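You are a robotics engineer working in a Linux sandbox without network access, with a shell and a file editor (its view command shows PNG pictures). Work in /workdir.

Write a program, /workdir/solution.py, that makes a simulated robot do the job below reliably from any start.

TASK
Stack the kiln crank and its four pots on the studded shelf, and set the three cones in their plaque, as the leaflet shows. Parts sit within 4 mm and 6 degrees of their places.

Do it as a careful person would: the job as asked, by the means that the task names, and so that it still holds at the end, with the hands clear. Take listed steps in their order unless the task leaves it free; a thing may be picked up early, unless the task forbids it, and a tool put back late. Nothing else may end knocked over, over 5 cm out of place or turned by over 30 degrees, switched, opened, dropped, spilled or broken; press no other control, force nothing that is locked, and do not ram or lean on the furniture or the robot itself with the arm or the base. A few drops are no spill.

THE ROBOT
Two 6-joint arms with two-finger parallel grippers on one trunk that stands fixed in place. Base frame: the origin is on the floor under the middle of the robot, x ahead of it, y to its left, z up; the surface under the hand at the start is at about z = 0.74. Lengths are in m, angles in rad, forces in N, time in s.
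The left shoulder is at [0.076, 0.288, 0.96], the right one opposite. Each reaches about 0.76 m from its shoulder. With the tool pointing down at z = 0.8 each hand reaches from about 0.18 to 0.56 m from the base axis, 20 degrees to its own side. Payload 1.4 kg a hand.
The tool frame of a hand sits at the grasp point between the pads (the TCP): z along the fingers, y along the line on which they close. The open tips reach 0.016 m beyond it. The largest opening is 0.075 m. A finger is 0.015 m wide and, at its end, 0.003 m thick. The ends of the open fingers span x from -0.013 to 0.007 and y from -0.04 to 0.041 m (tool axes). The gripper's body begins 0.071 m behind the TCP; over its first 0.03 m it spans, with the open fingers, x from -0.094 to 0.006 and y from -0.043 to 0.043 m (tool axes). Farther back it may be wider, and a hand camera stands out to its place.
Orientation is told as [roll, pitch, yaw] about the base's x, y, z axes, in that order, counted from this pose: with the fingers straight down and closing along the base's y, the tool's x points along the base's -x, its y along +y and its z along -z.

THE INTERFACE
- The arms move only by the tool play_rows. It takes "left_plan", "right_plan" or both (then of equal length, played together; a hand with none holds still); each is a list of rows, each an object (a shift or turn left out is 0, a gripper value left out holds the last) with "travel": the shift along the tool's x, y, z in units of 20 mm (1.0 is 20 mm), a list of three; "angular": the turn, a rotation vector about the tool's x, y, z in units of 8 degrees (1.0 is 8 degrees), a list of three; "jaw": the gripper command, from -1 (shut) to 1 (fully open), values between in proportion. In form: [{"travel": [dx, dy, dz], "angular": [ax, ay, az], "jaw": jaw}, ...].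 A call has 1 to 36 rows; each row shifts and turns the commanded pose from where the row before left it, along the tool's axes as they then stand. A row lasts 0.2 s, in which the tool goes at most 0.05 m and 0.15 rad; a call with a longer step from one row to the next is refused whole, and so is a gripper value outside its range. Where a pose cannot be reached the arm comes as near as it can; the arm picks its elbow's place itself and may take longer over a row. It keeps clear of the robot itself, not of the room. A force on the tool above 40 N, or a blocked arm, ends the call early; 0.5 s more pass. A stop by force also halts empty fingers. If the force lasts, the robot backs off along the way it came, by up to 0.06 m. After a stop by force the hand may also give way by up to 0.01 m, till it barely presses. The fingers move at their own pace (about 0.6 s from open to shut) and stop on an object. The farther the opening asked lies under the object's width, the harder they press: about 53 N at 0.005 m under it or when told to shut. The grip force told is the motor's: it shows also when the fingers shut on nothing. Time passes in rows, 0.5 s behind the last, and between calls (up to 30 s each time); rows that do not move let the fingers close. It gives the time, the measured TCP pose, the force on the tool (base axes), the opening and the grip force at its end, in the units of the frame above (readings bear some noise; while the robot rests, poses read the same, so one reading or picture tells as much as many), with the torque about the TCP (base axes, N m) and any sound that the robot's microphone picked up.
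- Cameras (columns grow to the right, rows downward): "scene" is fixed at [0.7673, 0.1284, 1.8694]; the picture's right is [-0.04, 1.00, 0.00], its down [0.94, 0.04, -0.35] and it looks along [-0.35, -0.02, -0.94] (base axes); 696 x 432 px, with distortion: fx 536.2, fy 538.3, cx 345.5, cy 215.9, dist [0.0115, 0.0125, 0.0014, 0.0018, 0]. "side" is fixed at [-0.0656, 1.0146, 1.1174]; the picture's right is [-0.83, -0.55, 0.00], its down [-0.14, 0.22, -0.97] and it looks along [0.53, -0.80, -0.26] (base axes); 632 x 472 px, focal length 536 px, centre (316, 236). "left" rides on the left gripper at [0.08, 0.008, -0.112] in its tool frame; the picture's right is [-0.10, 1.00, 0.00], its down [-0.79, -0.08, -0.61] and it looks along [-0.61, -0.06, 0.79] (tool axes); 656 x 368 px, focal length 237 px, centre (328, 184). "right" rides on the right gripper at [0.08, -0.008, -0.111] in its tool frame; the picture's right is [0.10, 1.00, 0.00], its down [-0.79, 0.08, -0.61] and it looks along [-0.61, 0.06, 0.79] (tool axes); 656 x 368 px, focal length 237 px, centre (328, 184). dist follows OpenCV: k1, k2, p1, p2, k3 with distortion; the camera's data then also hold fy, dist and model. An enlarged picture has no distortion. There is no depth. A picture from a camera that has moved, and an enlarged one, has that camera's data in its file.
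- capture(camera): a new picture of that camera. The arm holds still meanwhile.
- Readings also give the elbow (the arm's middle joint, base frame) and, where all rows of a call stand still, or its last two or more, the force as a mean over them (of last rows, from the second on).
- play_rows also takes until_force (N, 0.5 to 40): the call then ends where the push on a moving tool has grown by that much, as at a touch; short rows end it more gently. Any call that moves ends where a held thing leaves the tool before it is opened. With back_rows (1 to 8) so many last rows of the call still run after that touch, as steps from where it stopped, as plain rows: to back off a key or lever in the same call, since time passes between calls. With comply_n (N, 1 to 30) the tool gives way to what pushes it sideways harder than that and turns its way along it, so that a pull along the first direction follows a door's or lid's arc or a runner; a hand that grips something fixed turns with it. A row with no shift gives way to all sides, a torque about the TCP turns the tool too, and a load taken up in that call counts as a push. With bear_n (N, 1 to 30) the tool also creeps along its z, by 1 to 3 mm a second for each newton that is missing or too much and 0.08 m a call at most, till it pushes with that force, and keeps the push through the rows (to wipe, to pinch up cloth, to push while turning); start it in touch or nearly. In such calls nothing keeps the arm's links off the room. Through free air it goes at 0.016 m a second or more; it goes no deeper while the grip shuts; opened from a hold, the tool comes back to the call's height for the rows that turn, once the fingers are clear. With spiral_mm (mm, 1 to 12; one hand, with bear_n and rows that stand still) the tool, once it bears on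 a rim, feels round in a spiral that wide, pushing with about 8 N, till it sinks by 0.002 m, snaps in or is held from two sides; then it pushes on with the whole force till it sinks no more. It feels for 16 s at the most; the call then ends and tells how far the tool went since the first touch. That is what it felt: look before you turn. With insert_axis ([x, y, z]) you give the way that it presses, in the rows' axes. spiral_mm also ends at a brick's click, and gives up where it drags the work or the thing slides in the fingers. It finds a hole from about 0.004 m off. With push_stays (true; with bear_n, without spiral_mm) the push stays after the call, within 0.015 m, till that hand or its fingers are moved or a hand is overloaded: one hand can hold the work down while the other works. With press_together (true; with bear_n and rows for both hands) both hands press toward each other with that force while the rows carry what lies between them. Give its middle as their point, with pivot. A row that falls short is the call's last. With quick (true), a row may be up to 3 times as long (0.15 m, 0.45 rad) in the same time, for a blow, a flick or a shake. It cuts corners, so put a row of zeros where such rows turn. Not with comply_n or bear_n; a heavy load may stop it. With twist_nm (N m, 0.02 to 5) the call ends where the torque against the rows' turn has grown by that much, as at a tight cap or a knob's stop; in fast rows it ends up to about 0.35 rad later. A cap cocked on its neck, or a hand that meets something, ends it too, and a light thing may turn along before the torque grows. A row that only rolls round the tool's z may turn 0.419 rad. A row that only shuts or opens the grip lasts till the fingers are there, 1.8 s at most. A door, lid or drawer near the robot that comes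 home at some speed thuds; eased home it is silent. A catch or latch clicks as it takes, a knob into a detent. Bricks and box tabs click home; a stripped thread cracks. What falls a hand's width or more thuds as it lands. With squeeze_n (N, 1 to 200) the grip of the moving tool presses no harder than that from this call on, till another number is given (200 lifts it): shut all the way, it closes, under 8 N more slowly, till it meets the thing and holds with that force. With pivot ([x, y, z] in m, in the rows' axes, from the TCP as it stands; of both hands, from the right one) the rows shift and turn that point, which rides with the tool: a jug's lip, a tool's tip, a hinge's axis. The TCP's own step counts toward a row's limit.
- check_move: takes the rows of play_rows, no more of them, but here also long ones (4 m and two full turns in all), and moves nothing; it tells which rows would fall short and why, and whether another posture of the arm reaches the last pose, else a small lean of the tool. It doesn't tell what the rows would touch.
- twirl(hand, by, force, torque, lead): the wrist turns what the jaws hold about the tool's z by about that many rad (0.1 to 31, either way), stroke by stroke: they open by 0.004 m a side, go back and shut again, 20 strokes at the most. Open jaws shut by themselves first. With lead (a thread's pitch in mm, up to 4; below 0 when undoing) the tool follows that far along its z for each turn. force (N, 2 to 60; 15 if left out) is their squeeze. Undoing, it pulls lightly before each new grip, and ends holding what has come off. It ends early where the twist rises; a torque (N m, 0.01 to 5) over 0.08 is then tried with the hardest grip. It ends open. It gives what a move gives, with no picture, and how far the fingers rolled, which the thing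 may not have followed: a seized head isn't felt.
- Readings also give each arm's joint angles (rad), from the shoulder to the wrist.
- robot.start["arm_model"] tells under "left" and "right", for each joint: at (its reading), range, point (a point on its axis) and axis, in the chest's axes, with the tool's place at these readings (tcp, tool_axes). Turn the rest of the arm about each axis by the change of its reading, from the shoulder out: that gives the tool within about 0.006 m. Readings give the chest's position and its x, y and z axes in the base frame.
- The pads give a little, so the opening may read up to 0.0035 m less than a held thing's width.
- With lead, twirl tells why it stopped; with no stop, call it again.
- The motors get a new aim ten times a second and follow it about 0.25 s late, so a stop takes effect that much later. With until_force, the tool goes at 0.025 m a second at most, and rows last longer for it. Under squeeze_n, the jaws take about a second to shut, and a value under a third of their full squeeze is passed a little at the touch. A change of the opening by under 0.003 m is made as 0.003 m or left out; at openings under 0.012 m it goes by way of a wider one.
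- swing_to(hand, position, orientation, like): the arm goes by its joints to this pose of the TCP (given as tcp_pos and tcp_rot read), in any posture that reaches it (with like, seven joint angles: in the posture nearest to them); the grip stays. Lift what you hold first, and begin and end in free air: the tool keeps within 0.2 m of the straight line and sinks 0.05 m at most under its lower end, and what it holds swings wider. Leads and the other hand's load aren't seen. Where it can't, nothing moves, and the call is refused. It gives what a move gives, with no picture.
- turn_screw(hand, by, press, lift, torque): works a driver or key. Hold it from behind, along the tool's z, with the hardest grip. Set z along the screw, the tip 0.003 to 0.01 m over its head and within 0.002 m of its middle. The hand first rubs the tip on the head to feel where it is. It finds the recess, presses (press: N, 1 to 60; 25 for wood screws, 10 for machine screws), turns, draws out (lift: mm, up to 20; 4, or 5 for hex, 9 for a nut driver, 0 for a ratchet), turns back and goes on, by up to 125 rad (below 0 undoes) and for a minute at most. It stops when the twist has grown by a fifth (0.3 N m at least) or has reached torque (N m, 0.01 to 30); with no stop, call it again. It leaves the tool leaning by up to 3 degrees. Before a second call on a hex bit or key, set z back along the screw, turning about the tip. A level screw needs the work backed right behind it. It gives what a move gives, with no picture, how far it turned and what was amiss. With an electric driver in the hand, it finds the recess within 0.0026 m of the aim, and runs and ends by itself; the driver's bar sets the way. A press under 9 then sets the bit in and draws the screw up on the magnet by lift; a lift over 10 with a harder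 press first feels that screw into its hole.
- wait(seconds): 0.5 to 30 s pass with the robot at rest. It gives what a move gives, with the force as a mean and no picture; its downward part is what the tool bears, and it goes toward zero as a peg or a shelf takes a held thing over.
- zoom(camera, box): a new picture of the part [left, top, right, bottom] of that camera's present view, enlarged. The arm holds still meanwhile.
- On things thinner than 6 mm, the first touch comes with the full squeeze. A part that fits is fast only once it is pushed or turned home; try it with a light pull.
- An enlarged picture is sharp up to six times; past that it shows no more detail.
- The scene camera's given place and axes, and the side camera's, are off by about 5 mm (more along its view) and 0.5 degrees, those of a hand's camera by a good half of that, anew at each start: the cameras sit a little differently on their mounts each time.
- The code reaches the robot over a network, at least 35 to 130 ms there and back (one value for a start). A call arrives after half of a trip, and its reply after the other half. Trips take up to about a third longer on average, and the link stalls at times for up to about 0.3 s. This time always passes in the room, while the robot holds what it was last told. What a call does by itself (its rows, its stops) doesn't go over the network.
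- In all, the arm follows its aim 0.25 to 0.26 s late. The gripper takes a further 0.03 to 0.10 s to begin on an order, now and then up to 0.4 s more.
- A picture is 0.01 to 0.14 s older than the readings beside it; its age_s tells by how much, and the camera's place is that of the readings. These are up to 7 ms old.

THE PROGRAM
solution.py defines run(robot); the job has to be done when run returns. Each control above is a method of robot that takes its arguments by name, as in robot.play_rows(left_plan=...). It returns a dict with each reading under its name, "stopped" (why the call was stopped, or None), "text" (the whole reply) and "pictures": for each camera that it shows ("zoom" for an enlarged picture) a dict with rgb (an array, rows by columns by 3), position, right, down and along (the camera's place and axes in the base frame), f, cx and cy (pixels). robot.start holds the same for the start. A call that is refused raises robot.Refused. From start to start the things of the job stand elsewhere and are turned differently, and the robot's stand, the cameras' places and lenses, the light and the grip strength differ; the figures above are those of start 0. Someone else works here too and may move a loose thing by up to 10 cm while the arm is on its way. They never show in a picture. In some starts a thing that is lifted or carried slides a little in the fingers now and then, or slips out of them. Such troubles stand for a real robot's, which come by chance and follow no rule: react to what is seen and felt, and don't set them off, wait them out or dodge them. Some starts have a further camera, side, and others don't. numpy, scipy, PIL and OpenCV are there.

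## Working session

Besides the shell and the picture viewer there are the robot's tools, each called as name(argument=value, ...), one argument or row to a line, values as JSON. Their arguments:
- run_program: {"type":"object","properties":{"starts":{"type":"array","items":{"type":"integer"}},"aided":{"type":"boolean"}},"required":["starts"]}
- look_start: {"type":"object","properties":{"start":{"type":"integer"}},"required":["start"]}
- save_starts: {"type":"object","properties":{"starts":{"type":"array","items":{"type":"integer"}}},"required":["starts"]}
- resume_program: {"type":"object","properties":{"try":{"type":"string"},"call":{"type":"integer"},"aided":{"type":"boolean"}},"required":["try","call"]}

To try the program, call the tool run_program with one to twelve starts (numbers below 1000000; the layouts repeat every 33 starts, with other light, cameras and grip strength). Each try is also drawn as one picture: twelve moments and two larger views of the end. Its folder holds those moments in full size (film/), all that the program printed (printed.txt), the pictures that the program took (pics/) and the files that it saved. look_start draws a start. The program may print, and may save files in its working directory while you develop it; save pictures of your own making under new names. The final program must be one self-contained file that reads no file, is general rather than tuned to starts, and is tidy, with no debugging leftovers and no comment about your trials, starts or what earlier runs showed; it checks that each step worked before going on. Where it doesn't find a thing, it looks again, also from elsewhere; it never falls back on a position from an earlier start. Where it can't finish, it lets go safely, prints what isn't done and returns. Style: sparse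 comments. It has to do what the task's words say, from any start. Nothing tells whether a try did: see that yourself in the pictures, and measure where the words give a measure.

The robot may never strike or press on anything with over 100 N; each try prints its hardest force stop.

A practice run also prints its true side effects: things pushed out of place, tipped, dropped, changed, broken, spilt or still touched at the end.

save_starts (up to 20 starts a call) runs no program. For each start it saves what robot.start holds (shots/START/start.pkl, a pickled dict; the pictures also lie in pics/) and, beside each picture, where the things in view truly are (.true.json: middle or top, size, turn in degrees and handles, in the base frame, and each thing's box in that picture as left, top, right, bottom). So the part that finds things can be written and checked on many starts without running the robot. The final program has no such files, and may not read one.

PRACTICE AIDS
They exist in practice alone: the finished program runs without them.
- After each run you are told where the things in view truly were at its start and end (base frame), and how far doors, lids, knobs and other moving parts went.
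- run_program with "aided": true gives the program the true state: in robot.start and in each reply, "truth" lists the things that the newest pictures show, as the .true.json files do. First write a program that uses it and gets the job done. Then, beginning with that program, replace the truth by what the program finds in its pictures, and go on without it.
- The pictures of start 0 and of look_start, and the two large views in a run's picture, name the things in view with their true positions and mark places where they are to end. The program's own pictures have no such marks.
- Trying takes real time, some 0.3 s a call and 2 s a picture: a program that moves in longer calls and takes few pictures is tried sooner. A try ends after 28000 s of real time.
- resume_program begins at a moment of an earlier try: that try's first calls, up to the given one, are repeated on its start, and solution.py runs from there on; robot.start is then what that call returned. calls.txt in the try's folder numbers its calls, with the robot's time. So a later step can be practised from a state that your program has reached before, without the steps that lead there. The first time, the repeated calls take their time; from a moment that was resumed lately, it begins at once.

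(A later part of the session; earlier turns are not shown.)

View /workdir/tmp/a.png

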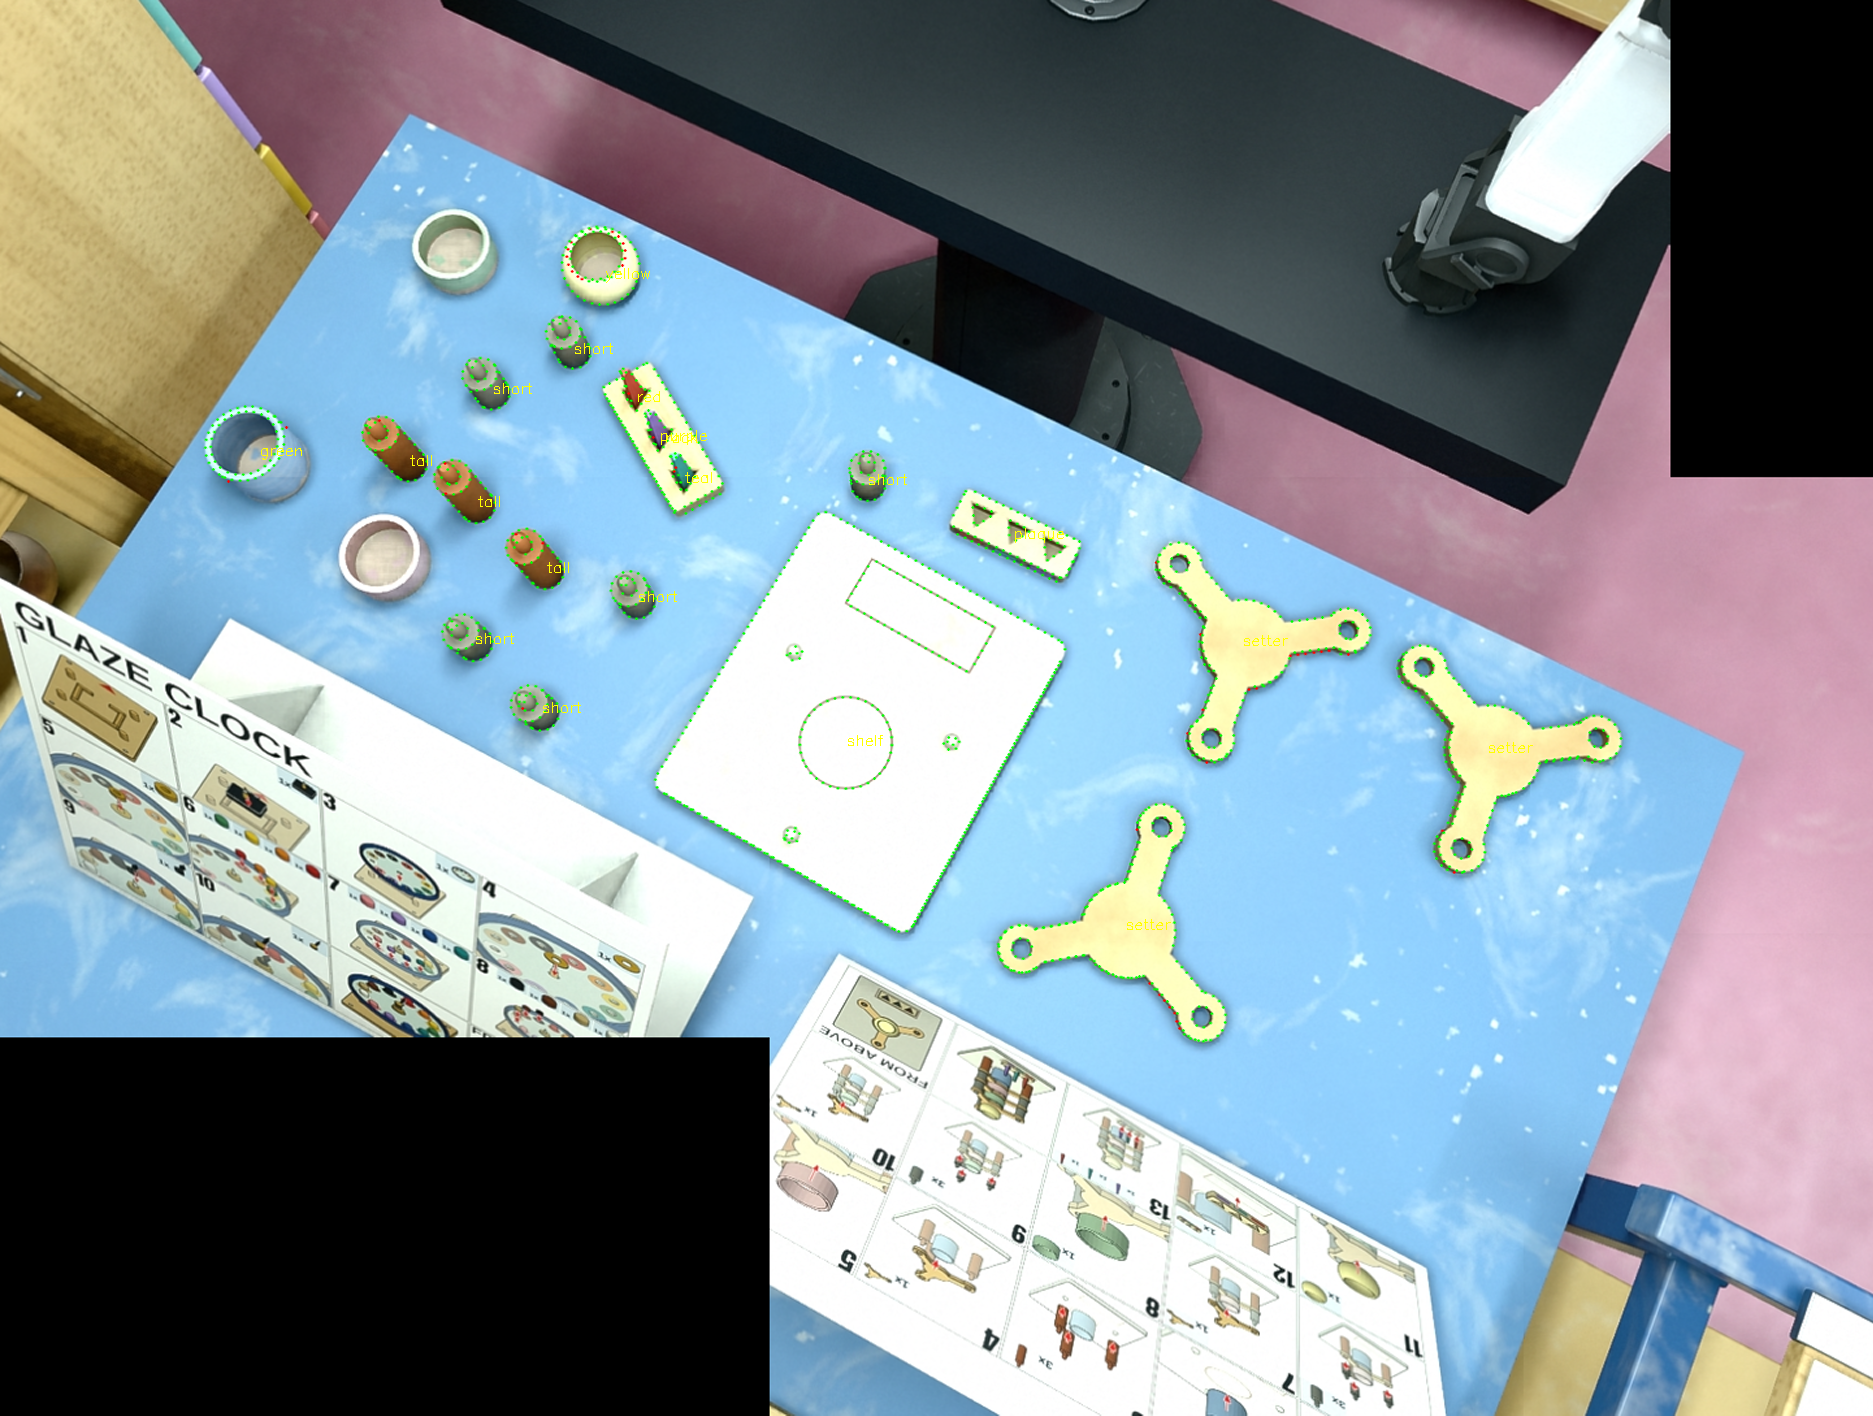

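```bash
cd /workdir && wc -l src/*.py dev.py && cat src/shapes.py
```

```text
  272 src/arm.py
  141 src/find.py
  338 src/job.py
  117 src/kin.py
  173 src/plan.py
  111 src/room.py
  275 src/shapes.py
  228 src/sight.py
  306 src/vision.py
  135 dev.py
 2096 total
from kin import *

TABLE = 0.74
PAINT = 0.0013  # the table's coat hides this much of what stands on it
STEP = 0.0006
RING = 0.072
PLATE, SHELF_TOP = 0.012, 0.016
THIRDS = [math.pi / 2 + k * 2 * math.pi / 3 for k in range(3)]
STUDS = [RING * np.array([math.cos(a), math.sin(a), 0.0]) for a in THIRDS]
FINGER = [(0.0163, -0.0055, 0.0027), (-0.012, -0.029, 0.0075), (-0.058, -0.094, 0.029), (-0.068, -0.094, 0.029)]
FINGER_EDGES = [(0.0052, 0.0027, 0.0163), (0.0056, 0.0075, -0.0117), (0.0055, 0.0236, -0.05), (0.0039, 0.0004, 0.0164),
                (-0.0072, -0.0002, 0.0135), (-0.0434, 0.0015, -0.0288)]


def polygon(r, n, turn=0.0, at=(0.0, 0.0)):
    a = turn + np.arange(n) * 2 * math.pi / n
    return np.c_[np.cos(a), np.sin(a)] * r + np.asarray(at)[:2]


def oblong(hx, hy, at=(0.0, 0.0), turn=0.0):
    corners = np.array([[hx, hy], [-hx, hy], [-hx, -hy], [hx, -hy]])
    return corners @ rz(turn)[:2, :2].T + np.asarray(at)[:2]


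def lifted(xy, z):
    return np.c_[xy, np.full(len(xy), z)]


class Solid:
    """The convex hull of some points, as planes."""

    def __init__(self, corners):
        self.corners = np.asarray(corners, float)
        planes = ConvexHull(self.corners).equations
        self.planes = planes[np.unique(planes.round(5), axis=0, return_index=True)[1]]
        self.middle = (self.corners.min(0) + self.corners.max(0)) / 2
        self.radius = np.linalg.norm(self.corners - self.middle, axis=1).max()

    def depth(self, pts):
        """Distance outside (a lower bound near corners), negative inside."""
        return (self.planes[:, :3] @ pts.T + self.planes[:, 3:]).max(0)

    def hides(self, eye, pts, grow):
        """Which sight lines from eye to pts pass through the solid."""
        ray = pts - eye
        length = np.linalg.norm(ray, axis=1)
        along = np.clip(ray @ (self.middle - eye) / length ** 2, 0, 1)
        near = np.linalg.norm(eye + along[:, None] * ray - self.middle, axis=1) < self.radius + 0.005
        if near.any():
            start = self.planes[:, :3] @ eye + self.planes[:, 3] - grow
            rate = ray[near] @ self.planes[:, :3].T
            t = -start / np.where(np.abs(rate) < 1e-12, 1e-12, rate)
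            enter = np.maximum(np.where(rate < 0, t, -1e9).max(1), 0)
            leave = np.minimum(np.where(rate >= 0, t, 1e9).min(1), 1)
            near[near] = enter < leave
        return near


class Shape:
    """Edges, turned walls and convex solids of a part, in its own frame (origin under its middle)."""

    def __init__(self):
        self.rows, self.walls, self.balls, self.solids = [], [], [], []

    def line(self, a, b, ink=0.0, trim=0.0):
        a, b = np.asarray(a, float), np.asarray(b, float)
        length, d = np.linalg.norm(b - a), unit(b - a)
        s = np.arange(trim + STEP / 2, length - trim, STEP)[:, None]
        self.rows.append(np.c_[a + s * d, np.tile(d, (len(s), 1)), np.full(len(s), ink)])

    def outline(self, xy, z, ink=0.0, trim=0.001):
        pts = lifted(xy, z)
        for a, b in zip(pts, np.roll(pts, -1, 0)):
            self.line(a, b, ink, trim)

    def arc(self, at, z, r, first=0.0, last=2 * math.pi, ink=0.0):
        a = np.arange(first, last, STEP / r)
        c, s = np.cos(a), np.sin(a)
        self.rows.append(np.c_[at[0] + r * c, at[1] + r * s, 0 * a + z, -s, c, 0 * a, 0 * a + ink])

    def prism(self, xy, z0, z1, top=None):
        self.solids.append(Solid(np.vstack([lifted(xy, z0), lifted(xy if top is None else top, z1)])))

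    def turned(self, at, z0, z1, r0, r1):
        self.walls.append((at[0], at[1], z0, z1, r0, r1))
        self.prism(polygon(r0, 14, 0, at), z0, z1, polygon(r1, 14, 0, at))

    def slab(self, hx, hy, height, corner, at=(0.0, 0.0), dip=0.0):
        inner = oblong(hx - corner, hy - corner, at)
        for z in (0.0, height):
            self.outline(oblong(hx, hy, at), z, trim=corner)
        for k, c in enumerate(inner):
            self.arc(c, height, corner, k * math.pi / 2, (k + 1) * math.pi / 2)
        self.prism(np.vstack([polygon(corner, 8, 0, c) for c in inner]), 0, height - dip)

    def peg(self, at, z0, z1, z2, r, tip):
        self.turned(at, z0, z1, r, r)
        self.turned(at, z1, z2, r, tip)
        self.arc(at, z0, r)
        self.arc(at, z2, tip)

    def done(self):
        self.edges = np.vstack(self.rows)
        self.corners = np.vstack([s.corners for s in self.solids])
        self.height = self.corners[:, 2].max()
        self.radius = np.hypot(*self.corners[:, :2].T).max()
        self.cover = ball_cover(self)
        return self

    def contours(self, eye):
        """Edge samples (point, tangent, ink width), with the outlines of round walls as seen from eye."""
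        rows = [self.edges]
        for x, y, z0, z1, r0, r1 in self.walls:
            z = np.arange(z0 + STEP / 2, z1, STEP)
            slope = (r1 - r0) / (z1 - z0)
            r = r0 + slope * (z - z0)
            c = (r0 + slope * (eye[2] - z0)) / max(math.hypot(eye[0] - x, eye[1] - y), 1e-6)
            for sign in (1, -1) if abs(c) < 1 else ():
                a = math.atan2(eye[1] - y, eye[0] - x) + sign * math.acos(c)
                d = unit(np.array([slope * math.cos(a), slope * math.sin(a), 1.0]))
                rows.append(np.c_[x + r * math.cos(a), y + r * math.sin(a), z, np.tile(d, (len(z), 1)), 0 * z])
        for z, r, squash, z0, z1 in self.balls:
            scale = np.array([r, r, r * squash])
            e = (eye - z * UP) / scale
            u = unit(np.cross(e, [0.3, 0.2, 0.1]))
            v = unit(np.cross(e, u))
            a = np.arange(0, 2 * math.pi, STEP / r)[:, None]
            pts = (e / (e @ e) + math.sqrt(1 - 1 / (e @ e)) * (np.cos(a) * u + np.sin(a) * v)) * scale + z * UP
            tan = (np.cos(a) * v - np.sin(a) * u) * scale / r
            rows.append(np.c_[pts, tan, 0 * a][(pts[:, 2] > z0) & (pts[:, 2] < z1)])
        return np.vstack(rows)


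def make_shelf(hx=0.1, hy=0.113, shift=-0.0222, top=0.016, circle=0.0314, ring=RING, place=-0.1025, px=0.0494, py=0.0183,
               r=0.0053, tip=0.003, z1=0.0037, z2=0.0082):
    s = Shape()
    s.slab(hx, hy, top, 0.008, (0, shift))
    s.arc((0, 0), top, circle, ink=0.001)
    s.outline(oblong(px, py, (0, place)), top, ink=0.001, trim=0.002)
    for at in STUDS:
        s.peg(at * ring / RING, top, top + z1, top + z2, r, tip)
    return s.done()


def make_pillar(body, r=0.0123, peg=0.0054, tip=0.003, z1=0.0156, z2=0.0204):
    s = Shape()
    s.turned((0, 0), 0, body, r, r)
    s.arc((0, 0), 0, r)
    s.arc((0, 0), body, r)
    s.peg((0, 0), body, body + z1, body + z2, peg, tip)
    return s.done()


def make_pot(height, r, inner, foot, heel, lip):
    s = Shape()
    s.turned((0, 0), 0, heel, foot, r)
    s.turned((0, 0), heel, height - lip, r, r)
    for z, radius in ((0, foot), (height - lip, r), (height, inner)):
        s.arc((0, 0), z, radius)
    return s.done()


def make_bowl(height=0.0418, r=0.028, middle=0.0233, squash=1.03, rim=0.0212, inner=0.019, lip=0.001, foot=0.017):
    s = Shape()
    s.balls.append((middle, r, squash, 0.002, height - 0.001))
    for z, radius in ((0, foot), (height - lip, inner), (height, rim)):
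        s.arc((0, 0), z, radius)
    levels = np.linspace(0, height - lip, 6)
    radii = r * np.sqrt(np.clip(1 - ((levels - middle) / (r * squash)) ** 2, 0.1, 1))
    s.solids.append(Solid(np.vstack([lifted(polygon(a, 12), z) for z, a in zip(levels, radii)])))
    return s.done()


def make_setter(top=PLATE, hub=0.0309, half=0.011, eye=0.0153, hole=0.0066, ring=RING):
    s = Shape()
    s.prism(polygon(hub, 20), 0, top)
    gap, neck = math.asin(half / hub) + 0.04, math.asin(half / eye) + 0.08
    for a, at in zip(THIRDS, STUDS):
        at = at * ring / RING
        s.prism(oblong(ring / 2, half, at / 2, a), 0, top)
        s.prism(polygon(eye, 14, 0, at), 0, top)
        s.arc(at, top, hole)
        for z in (0, top):
            s.arc((0, 0), z, hub, a + gap, a + 2 * math.pi / 3 - gap)
            s.arc(at, z, eye, a - math.pi + neck, a + math.pi - neck)
            for y in (half, -half):
                s.line(rz(a) @ [hub, y, z], rz(a) @ [ring - 0.0115, y, z])
    return s.done()


def make_holder(hx, hy, top, pitch, socket, shift=0.002):
    s = Shape()
    s.slab(hx, hy, top, 0.003, dip=0.0008)
    for k in (-1, 0, 1):
        s.outline(polygon(socket, 3, -math.pi / 2, (k * pitch, shift)), top - 0.0008)
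    return s.done()


def make_cone(height=0.06, foot=0.0086, tip=0.0038):
    s = Shape()
    low, high = polygon(foot, 3, -math.pi / 2), polygon(tip, 3, -math.pi / 2)
    s.prism(low, 0, height, high)
    s.outline(low, 0)
    s.outline(high, height, trim=0.0005)
    for a, b in zip(lifted(low, 0), lifted(high, height)):
        s.line(a, b)
    return s.done()


def finger_corners(width, side, rows):
    return np.array([(x, side * (width / 2 + t), z) for x, t, z in rows])


def make_finger_edges(width):
    s = Shape()
    for side in (-1, 1):
        c = finger_corners(width, side, FINGER_EDGES)
        for a, b in ((0, 1), (1, 2), (3, 4), (4, 5)):
            s.line(c[a], c[b], trim=0.002)
        s.line(c[0], c[3], trim=0.0006)
    s.edges = np.vstack(s.rows)
    return s


def make_gripper(width):
    s = Shape()
    for side in (-1, 1):
        levels = [finger_corners(width, side, [(x, t, z) for x in (far, 0.0056) for t in (0, thick)])
                  for z, far, thick in FINGER]
        s.solids += [Solid(np.vstack(levels[:2])), Solid(np.vstack(levels[1:]))]
    s.prism(oblong(0.05, 0.046, (-0.044, 0)), -0.09, -0.062)
    return s


def ball_cover(shape):
    """Small balls over a part, in its own frame."""
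    pts = np.vstack([s.corners * [1, 1, k] + s.middle * UP * (1 - k) for s in shape.solids for k in (1, 0.33)])
    pts = np.vstack([pts, shape.edges[::20, :3]])
    pts = pts[np.unique(np.round(pts / [0.01, 0.01, 0.004]), axis=0, return_index=True)[1]]
    return np.c_[pts, np.full(len(pts), 0.001)]


class Body:
    """A shape at a pose in the room."""

    def __init__(self, kind, shape, p, R=None):
        self.kind, self.shape = kind, shape
        self.p, self.R = np.array(p, float), np.eye(3) if R is None else np.array(R, float)
        self.doubt, self.slack = np.zeros(6), 0.0035

    @property
    def yaw(self):
        return math.atan2(self.R[1, 0], self.R[0, 0])

    @property
    def lean(self):
        return math.acos(min(self.R[2, 2], 1.0))

    def at(self, local):
        return np.asarray(local) @ self.R.T + self.p

    def local(self, pts):
        return (np.asarray(pts) - self.p) @ self.R

    def copy(self, p=None, R=None):
        return Body(self.kind, self.shape, self.p if p is None else p, self.R if R is None else R)


SHAPES = {
    'shelf': make_shelf(), 'setter': make_setter(), 'tall': make_pillar(0.07), 'short': make_pillar(0.04),
    'blue': make_pot(0.056, 0.0269, 0.0226, 0.0245, 0.003, 0.0008), 'pink': make_pot(0.03, 0.0279, 0.0237, 0.0255, 0.003, 0.0008), 'yellow': make_bowl(),
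    'plaque': make_holder(0.045, 0.015, 0.0153, 0.028, 0.01045), 'rack': make_holder(0.055, 0.02, 0.0156, 0.036, 0.0119),
    'red': make_cone(),
}
SHAPES.update(green=SHAPES['pink'], teal=SHAPES['red'], purple=SHAPES['red'])
```

```bash
cd /workdir && cat src/vision.py
```

```text
from shapes import *
import copy


def lookup(image, uv):
    """Bilinear values of an image at an array of pixel places."""
    flat = uv.reshape(-1, 2).astype(np.float32)
    count = len(flat)
    if count == 0:
        return np.zeros(uv.shape[:-1] + image.shape[2:], np.float32)
    flat = np.vstack([flat, np.zeros((-count % 1024, 2), np.float32)]).reshape(-1, 1024, 2)
    out = cv2.remap(image, flat, None, cv2.INTER_LINEAR, borderMode=cv2.BORDER_REPLICATE)
    return out.reshape((-1,) + image.shape[2:])[:count].reshape(uv.shape[:-1] + image.shape[2:])


class Eye:
    """A camera pose; R holds the picture's right, down and along as columns."""

    def __init__(self, p, R):
        self.p, self.R = np.array(p, float), np.array(R, float)


def eye_of(picture):
    u, _, vt = np.linalg.svd(np.c_[picture['right'], picture['down'], picture['along']])
    return Eye(picture['position'], u @ vt)


def lens_of(picture):
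    """Focal length, centre and size, in pixels."""
    return float(picture['f']), np.array([picture['cx'], picture['cy']]), np.array(picture['rgb'].shape[1::-1])


class View:
    """One undistorted picture, taken from an eye."""

    def __init__(self, picture, eye):
        self.eye, self.f = eye, float(picture['f'])
        self.centre = np.array([picture['cx'], picture['cy']]) - 0.5
        self.rgb = np.ascontiguousarray(picture['rgb'][:, :, :3]).astype(np.float32)
        self.size = np.array(self.rgb.shape[1::-1])
        self.lab = cv2.cvtColor(cv2.GaussianBlur(self.rgb, (0, 0), 0.8) / 255, cv2.COLOR_RGB2Lab)
        self.maps = {}

    def pixels(self, c):
        scale = self.f / np.maximum(c[..., 2], 1e-3)
        return np.stack([self.centre[k] + scale * c[..., k] for k in (0, 1)], -1)

    def project(self, pts):
        return self.pixels((np.asarray(pts) - self.eye.p) @ self.eye.R)

    def inside(self, uv, border=3):
        u, v, (right, bottom) = uv[..., 0], uv[..., 1], self.size - 1 - border
        return (u > border) & (v > border) & (u < right) & (v < bottom)

    def around(self, pts, border):
        """The part of the picture that shows these points, or None."""
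        uv = self.project(pts)
        x0, y0 = np.clip(uv.min(0) - border, 0, self.size).astype(int)
        x1, y1 = np.clip(uv.max(0) + border, 0, self.size).astype(int)
        if min(x1 - x0, y1 - y0) < 12:
            return None
        part = copy.copy(self)
        part.lab, tint = (np.ascontiguousarray(a[y0:y1, x0:x1]) for a in (self.lab, self.tint()))
        part.centre, part.size, part.maps = self.centre - [x0, y0], np.array([x1 - x0, y1 - y0]), {'tint': tint}
        return part

    def tint(self):
        """Log colour ratios and brightness, against the table's."""
        if 'tint' not in self.maps:
            c = np.log(cv2.GaussianBlur(self.rgb, (0, 0), 0.8) + 12)
            tint = np.dstack([c[..., 0] - c[..., 1], c[..., 2] - c[..., 1], c[..., 1]])
            table, some = np.float32([-0.28, 0.17, 5.1]), tint[::4, ::4].reshape(-1, 3)
            for reach in (0.16, 0.08):
                near = some[(np.abs(some - table) < [reach, reach, 0.6]).all(1)]
                table = np.median(near, 0) if len(near) > 0.02 * len(some) else table
            self.maps['tint'] = tint - table
        return self.maps['tint']

    def edge_map(self, spread):
        """Edge strength in eight directions, stacked downward and smeared by some pixels."""
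        spread = max(1, int(round(spread)))
        if spread not in self.maps:
            gx, gy = (cv2.Sobel(self.lab, cv2.CV_32F, *d, scale=0.125) for d in ((1, 0), (0, 1)))
            xx, yy, xy = (np.einsum('ijk,ijk->ij', a, b) for a, b in ((gx, gx), (gy, gy), (gx, gy)))
            size, norm = (xx + yy) / (xx + yy + 9), np.hypot(2 * xy, xx - yy) + 1e-6
            cos, sin = (xx - yy) / norm / 2, xy / norm
            disc = cv2.getStructuringElement(cv2.MORPH_ELLIPSE, (2 * (spread // 2) + 1,) * 2)
            layers = [np.square(0.5 + cos * math.cos(a) + sin * math.sin(a)) for a in np.arange(8) * math.pi / 4]
            layers = np.array([cv2.GaussianBlur(cv2.dilate(size * a * a * a, disc), (0, 0), 0.6 * spread) for a in layers], np.float32)
            self.maps[spread] = np.vstack(layers - 0.7 * layers.mean(0))
        return self.maps[spread]


def hidden(eye, pts, blockers):
    """Which points lie behind a body; the gripper's solids count a little larger than they are."""
    out = np.zeros(len(pts), bool)
    for b in blockers:
        e, local = b.local(eye.p), b.local(pts)
        grow = 0.001 if b.kind == 'gripper' else -0.00025
        for solid in b.shape.solids:
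            out |= solid.hides(e, local, grow)
    return out


class Trace:
    """The edge samples of one body that one view should show."""

    def __init__(self, view, body, blockers, gap=4.0):
        self.view, self.body = view, body
        rows = body.shape.contours(body.local(view.eye.p))
        self.pts, self.tan, self.ink = rows[:, :3], rows[:, 3:6], rows[:, 6]
        self.pts += np.clip(TABLE + PAINT - body.at(self.pts)[:, 2:], 0, PAINT) * body.R[2]
        uv, _, depth, stretch = self.image()
        walked = np.floor(np.cumsum(np.minimum(stretch * STEP / gap, 1)))
        self.keep(view.inside(uv) & (depth > 0.06) & (np.diff(walked, prepend=-1) > 0))
        if len(self.pts):
            self.keep(~hidden(view.eye, body.at(self.pts), [body] + [b for b in blockers if b is not body]))

    def keep(self, mask):
        self.pts, self.tan, self.ink = self.pts[mask], self.tan[mask], self.ink[mask]

    def image(self):
        """Pixels, edge normals, depths and pixels per metre along the edge."""
        v = self.view
        c = (self.body.at(self.pts) - v.eye.p) @ v.eye.R
        t = self.tan @ self.body.R.T @ v.eye.R
        z = np.maximum(c[:, 2:], 1e-3)
        d = v.f * (t[:, :2] - c[:, :2] * t[:, 2:] / z) / z
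        stretch = np.linalg.norm(d, axis=1) + 1e-9
        return v.pixels(c), np.c_[-d[:, 1], d[:, 0]] / stretch[:, None], c[:, 2], stretch

    def match(self, reach):
        """Looks along each normal for the best edge (or ink line) within reach pixels."""
        uv, n, depth, _ = self.image()
        reach = int(math.ceil(reach))
        t = np.arange(-reach - 1, reach + 2.0)
        side = np.array([-1.5, 0, 1.5])[None, None, :, None] * np.c_[n[:, 1], -n[:, 0]][:, None, None]
        line = uv[:, None, None] + t[None, :, None, None] * n[:, None, None] + side
        half = np.where(self.ink > 0, self.ink * self.view.f / depth * 0.5 + 1.5, 0.75)
        off = half[:, None, None, None] * n[:, None, None]
        a, b = (lookup(self.view.lab, line + s * off).mean(2) for s in (1, -1))
        g = np.linalg.norm(a - b, axis=2) / 1.5
        inked = self.ink > 0
        if inked.any():
            mid = lookup(self.view.lab, line[inked]).mean(2)
            g[inked] = np.maximum((a[inked] + b[inked])[..., 0] / 2 - mid[..., 0], 0) / 2
        lo, mid, hi = g[:, :-2], g[:, 1:-1], g[:, 2:]
        worth = (mid >= lo) * (mid > hi) * mid / (mid + 4) * np.exp(-(t[1:-1] / reach) ** 2 * 1.2)
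        k = worth.argmax(1)
        lo, mid, hi, worth = (x[np.arange(len(k)), k] for x in (lo, mid, hi, worth))
        shift = t[1:-1][k] + np.clip(0.5 * (lo - hi) / np.minimum(lo - 2 * mid + hi, -1e-6), -0.5, 0.5)
        self.found, self.normal = uv + shift[:, None] * n, n
        self.weight = (worth > 0) * mid ** 2 / (mid ** 2 + 4)

    def misses(self):
        return ((self.found - self.view.project(self.body.at(self.pts))) * self.normal).sum(1)

    def slopes(self, about):
        """Change of each sample along its normal, in pixels, for a shift of the body and a turn about a point."""
        v, world = self.view, self.body.at(self.pts)
        c = (world - v.eye.p) @ v.eye.R
        g = np.c_[self.normal, -(self.normal * c[:, :2]).sum(1) / c[:, 2]] * (v.f / c[:, 2:]) @ v.eye.R.T
        return np.c_[g, np.cross(world - about, g)], c[:, 2]


def doubt_of(shift=0.0, lift=0.0, lean=0.0, turn=0.0):
    return np.array([shift, shift, lift, lean, lean, turn])


def spread_of(doubt):
    """A square root of a pose covariance, with a column for each freedom."""
    return np.diag(doubt)[:, doubt > 0]


class Fit:
    """Moves an eye and some loose bodies, each within its spread, till their edges lie on the pictures' edges."""

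    def __init__(self, views, bodies, loose, eye_spread, blockers=(), riders=(), gap=4.0):
        self.views, self.bodies, self.eye, self.gap = views, list(bodies), views[0].eye, gap
        self.blockers, self.riders = list(bodies) + list(blockers), list(riders)
        self.spreads = [(self.eye, eye_spread)] + list(loose.items())
        self.slots, count = {}, 0
        for thing, spread in self.spreads:
            self.slots[thing] = (slice(count, count + spread.shape[1]), spread)
            count += spread.shape[1]
        self.x = np.zeros(count)
        self.home = {t: (t.p.copy(), t.R.copy()) for t in list(self.slots) + self.riders}
        self.trace()

    def trace(self):
        traces = (Trace(v, b, self.blockers, self.gap) for v in self.views for b in self.bodies)
        self.traces = [t for t in traces if len(t.pts)]

    def twist(self, thing):
        if thing not in self.slots:
            return np.zeros(6)
        part, spread = self.slots[thing]
        return spread @ self.x[part]

    def place(self):
        for thing, (p, R) in self.home.items():
            d = self.twist(thing)
            thing.p, thing.R = p + d[:3], exp(d[3:]) @ R
        p, R = self.home[self.eye]
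        turn = self.eye.R @ R.T
        for b in self.riders:
            b.p, b.R = self.eye.p + turn @ (b.p - p), turn @ b.R

    def undo(self):
        self.x[:] = 0
        self.place()

    def scores(self, thing, twists, spread):
        """How well the edges would lie after each of many twists of the eye or of one body."""
        chosen = [b for b in self.bodies if b not in self.riders] if thing is self.eye else [thing]
        turns, score, count = Rotation.from_rotvec(twists[:, 3:]).as_matrix(), np.zeros(len(twists)), 1e-6
        traces = [t for t in self.traces if t.body in chosen]
        skip = 1 + sum(len(t.pts) for t in traces) * len(twists) // 3000000
        if thing is self.eye:
            M = (turns @ self.eye.R).swapaxes(1, 2)
            M = np.dstack([M, -M @ twists[:, :3, None]])
        else:
            M = np.dstack([self.eye.R.T @ turns, (thing.p - self.eye.p + twists[:, :3]) @ self.eye.R])
        for t in traces:
            v, n, pts = t.view, t.image()[1][::skip], t.body.at(t.pts[::skip]) - thing.p
            pts = np.c_[pts, np.ones(len(pts))].T.astype(np.float32)
            x, y, z = (M[:, k].astype(np.float32) @ pts for k in range(3))
            z = v.f / np.maximum(z, 1e-3)
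            x, y = x * z + float(v.centre[0]), y * z + float(v.centre[1])
            x[(y < 1) | (y > int(v.size[1]) - 2)] = -9
            y += (np.round(np.arctan2(n[:, 1], n[:, 0]) * 8 / math.pi) % 8 * v.size[1]).astype(np.float32)
            score += cv2.remap(v.edge_map(spread), x, y, cv2.INTER_LINEAR).sum(1)
            count += len(n)
        return score / count

    def sweep(self, thing, twists, spread):
        """Takes the likeliest of many twists."""
        part, factor = self.slots[thing]
        steps = twists @ np.linalg.pinv(factor).T
        self.x[part] += steps[np.argmax(self.scores(thing, twists, spread) - 0.002 * ((steps + self.x[part]) ** 2).sum(1))]
        self.place()
        self.trace()

    def leap(self, body, twists):
        """Moves a body beyond its spread by the best of some twists, if it fits clearly better there."""
        d = twists[self.scores(body, twists, 2).argmax()]
        if np.abs(d / doubt_of(0.002, 0.002, 0.07, 0.07)).max() < 1:
            return
        x, (p, R), before = self.x.copy(), self.home[body], self.support([body])[0]
        d, self.x[self.slots[body][0]] = d + self.twist(body), 0
        self.home[body] = (p + d[:3], exp(d[3:]) @ R)
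        self.place()
        self.trace()
        share, count = self.settle((4, 3, 2)).support([body])
        if share < max(before + 0.05, 0.5) or count < 20:
            self.x, self.home[body] = x, (p, R)
            self.place()
            self.trace()
            self.settle((3, 2))

    def settle(self, reaches=(6, 4, 3, 2)):
        self.info = np.eye(len(self.x))
        for i, reach in enumerate(reaches):
            if i == len(reaches) - 2:
                self.trace()
            for t in self.traces:
                t.match(reach)
            for cut in (1.0, 0.6, 0.4):
                self.info, pull = np.eye(len(self.x)), -self.x
                for t in self.traces:
                    J = np.zeros((len(t.pts), len(self.x)))
                    slopes, depth = t.slopes(self.eye.p)
                    if t.body not in self.riders:
                        part, spread = self.slots[self.eye]
                        J[:, part] = -slopes @ spread
                    if t.body in self.slots:
                        part, spread = self.slots[t.body]
                        J[:, part] = t.slopes(t.body.p)[0] @ spread
                    r = t.misses()
                    w = t.weight / (1 + (r / (cut * reach)) ** 2) ** 2 / (1.5 + (0.0005 * t.view.f / depth) ** 2)
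                    self.info += J.T @ (w[:, None] * J)
                    pull = pull + J.T @ (w * r)
                self.x = self.x + np.linalg.solve(self.info, pull)
                self.place()
        return self

    def covariance(self, thing):
        part, spread = self.slots[thing]
        return spread @ np.linalg.inv(self.info)[part, part] @ spread.T

    def support(self, bodies=None):
        """The share of the edge samples that lie on a clear edge, and their number."""
        good, count = 0.0, 0
        for t in self.traces:
            if bodies is None or t.body in bodies:
                t.match(3)
                slack = 0.9 + 0.0002 * t.view.f / t.image()[2]
                good += (t.weight * (np.abs(t.misses()) < slack)).sum()
                count += len(t.pts)
        return good / max(count, 1), count


def grid(*axes):
    """All combinations of six (half range, step) pairs, as twists."""
    ticks = [np.arange(-round(a[0] / a[1]), round(a[0] / a[1]) + 1) * a[1] if a else np.zeros(1) for a in axes]
    return np.stack(np.meshgrid(*ticks, indexing='ij'), -1).reshape(-1, len(axes))
```

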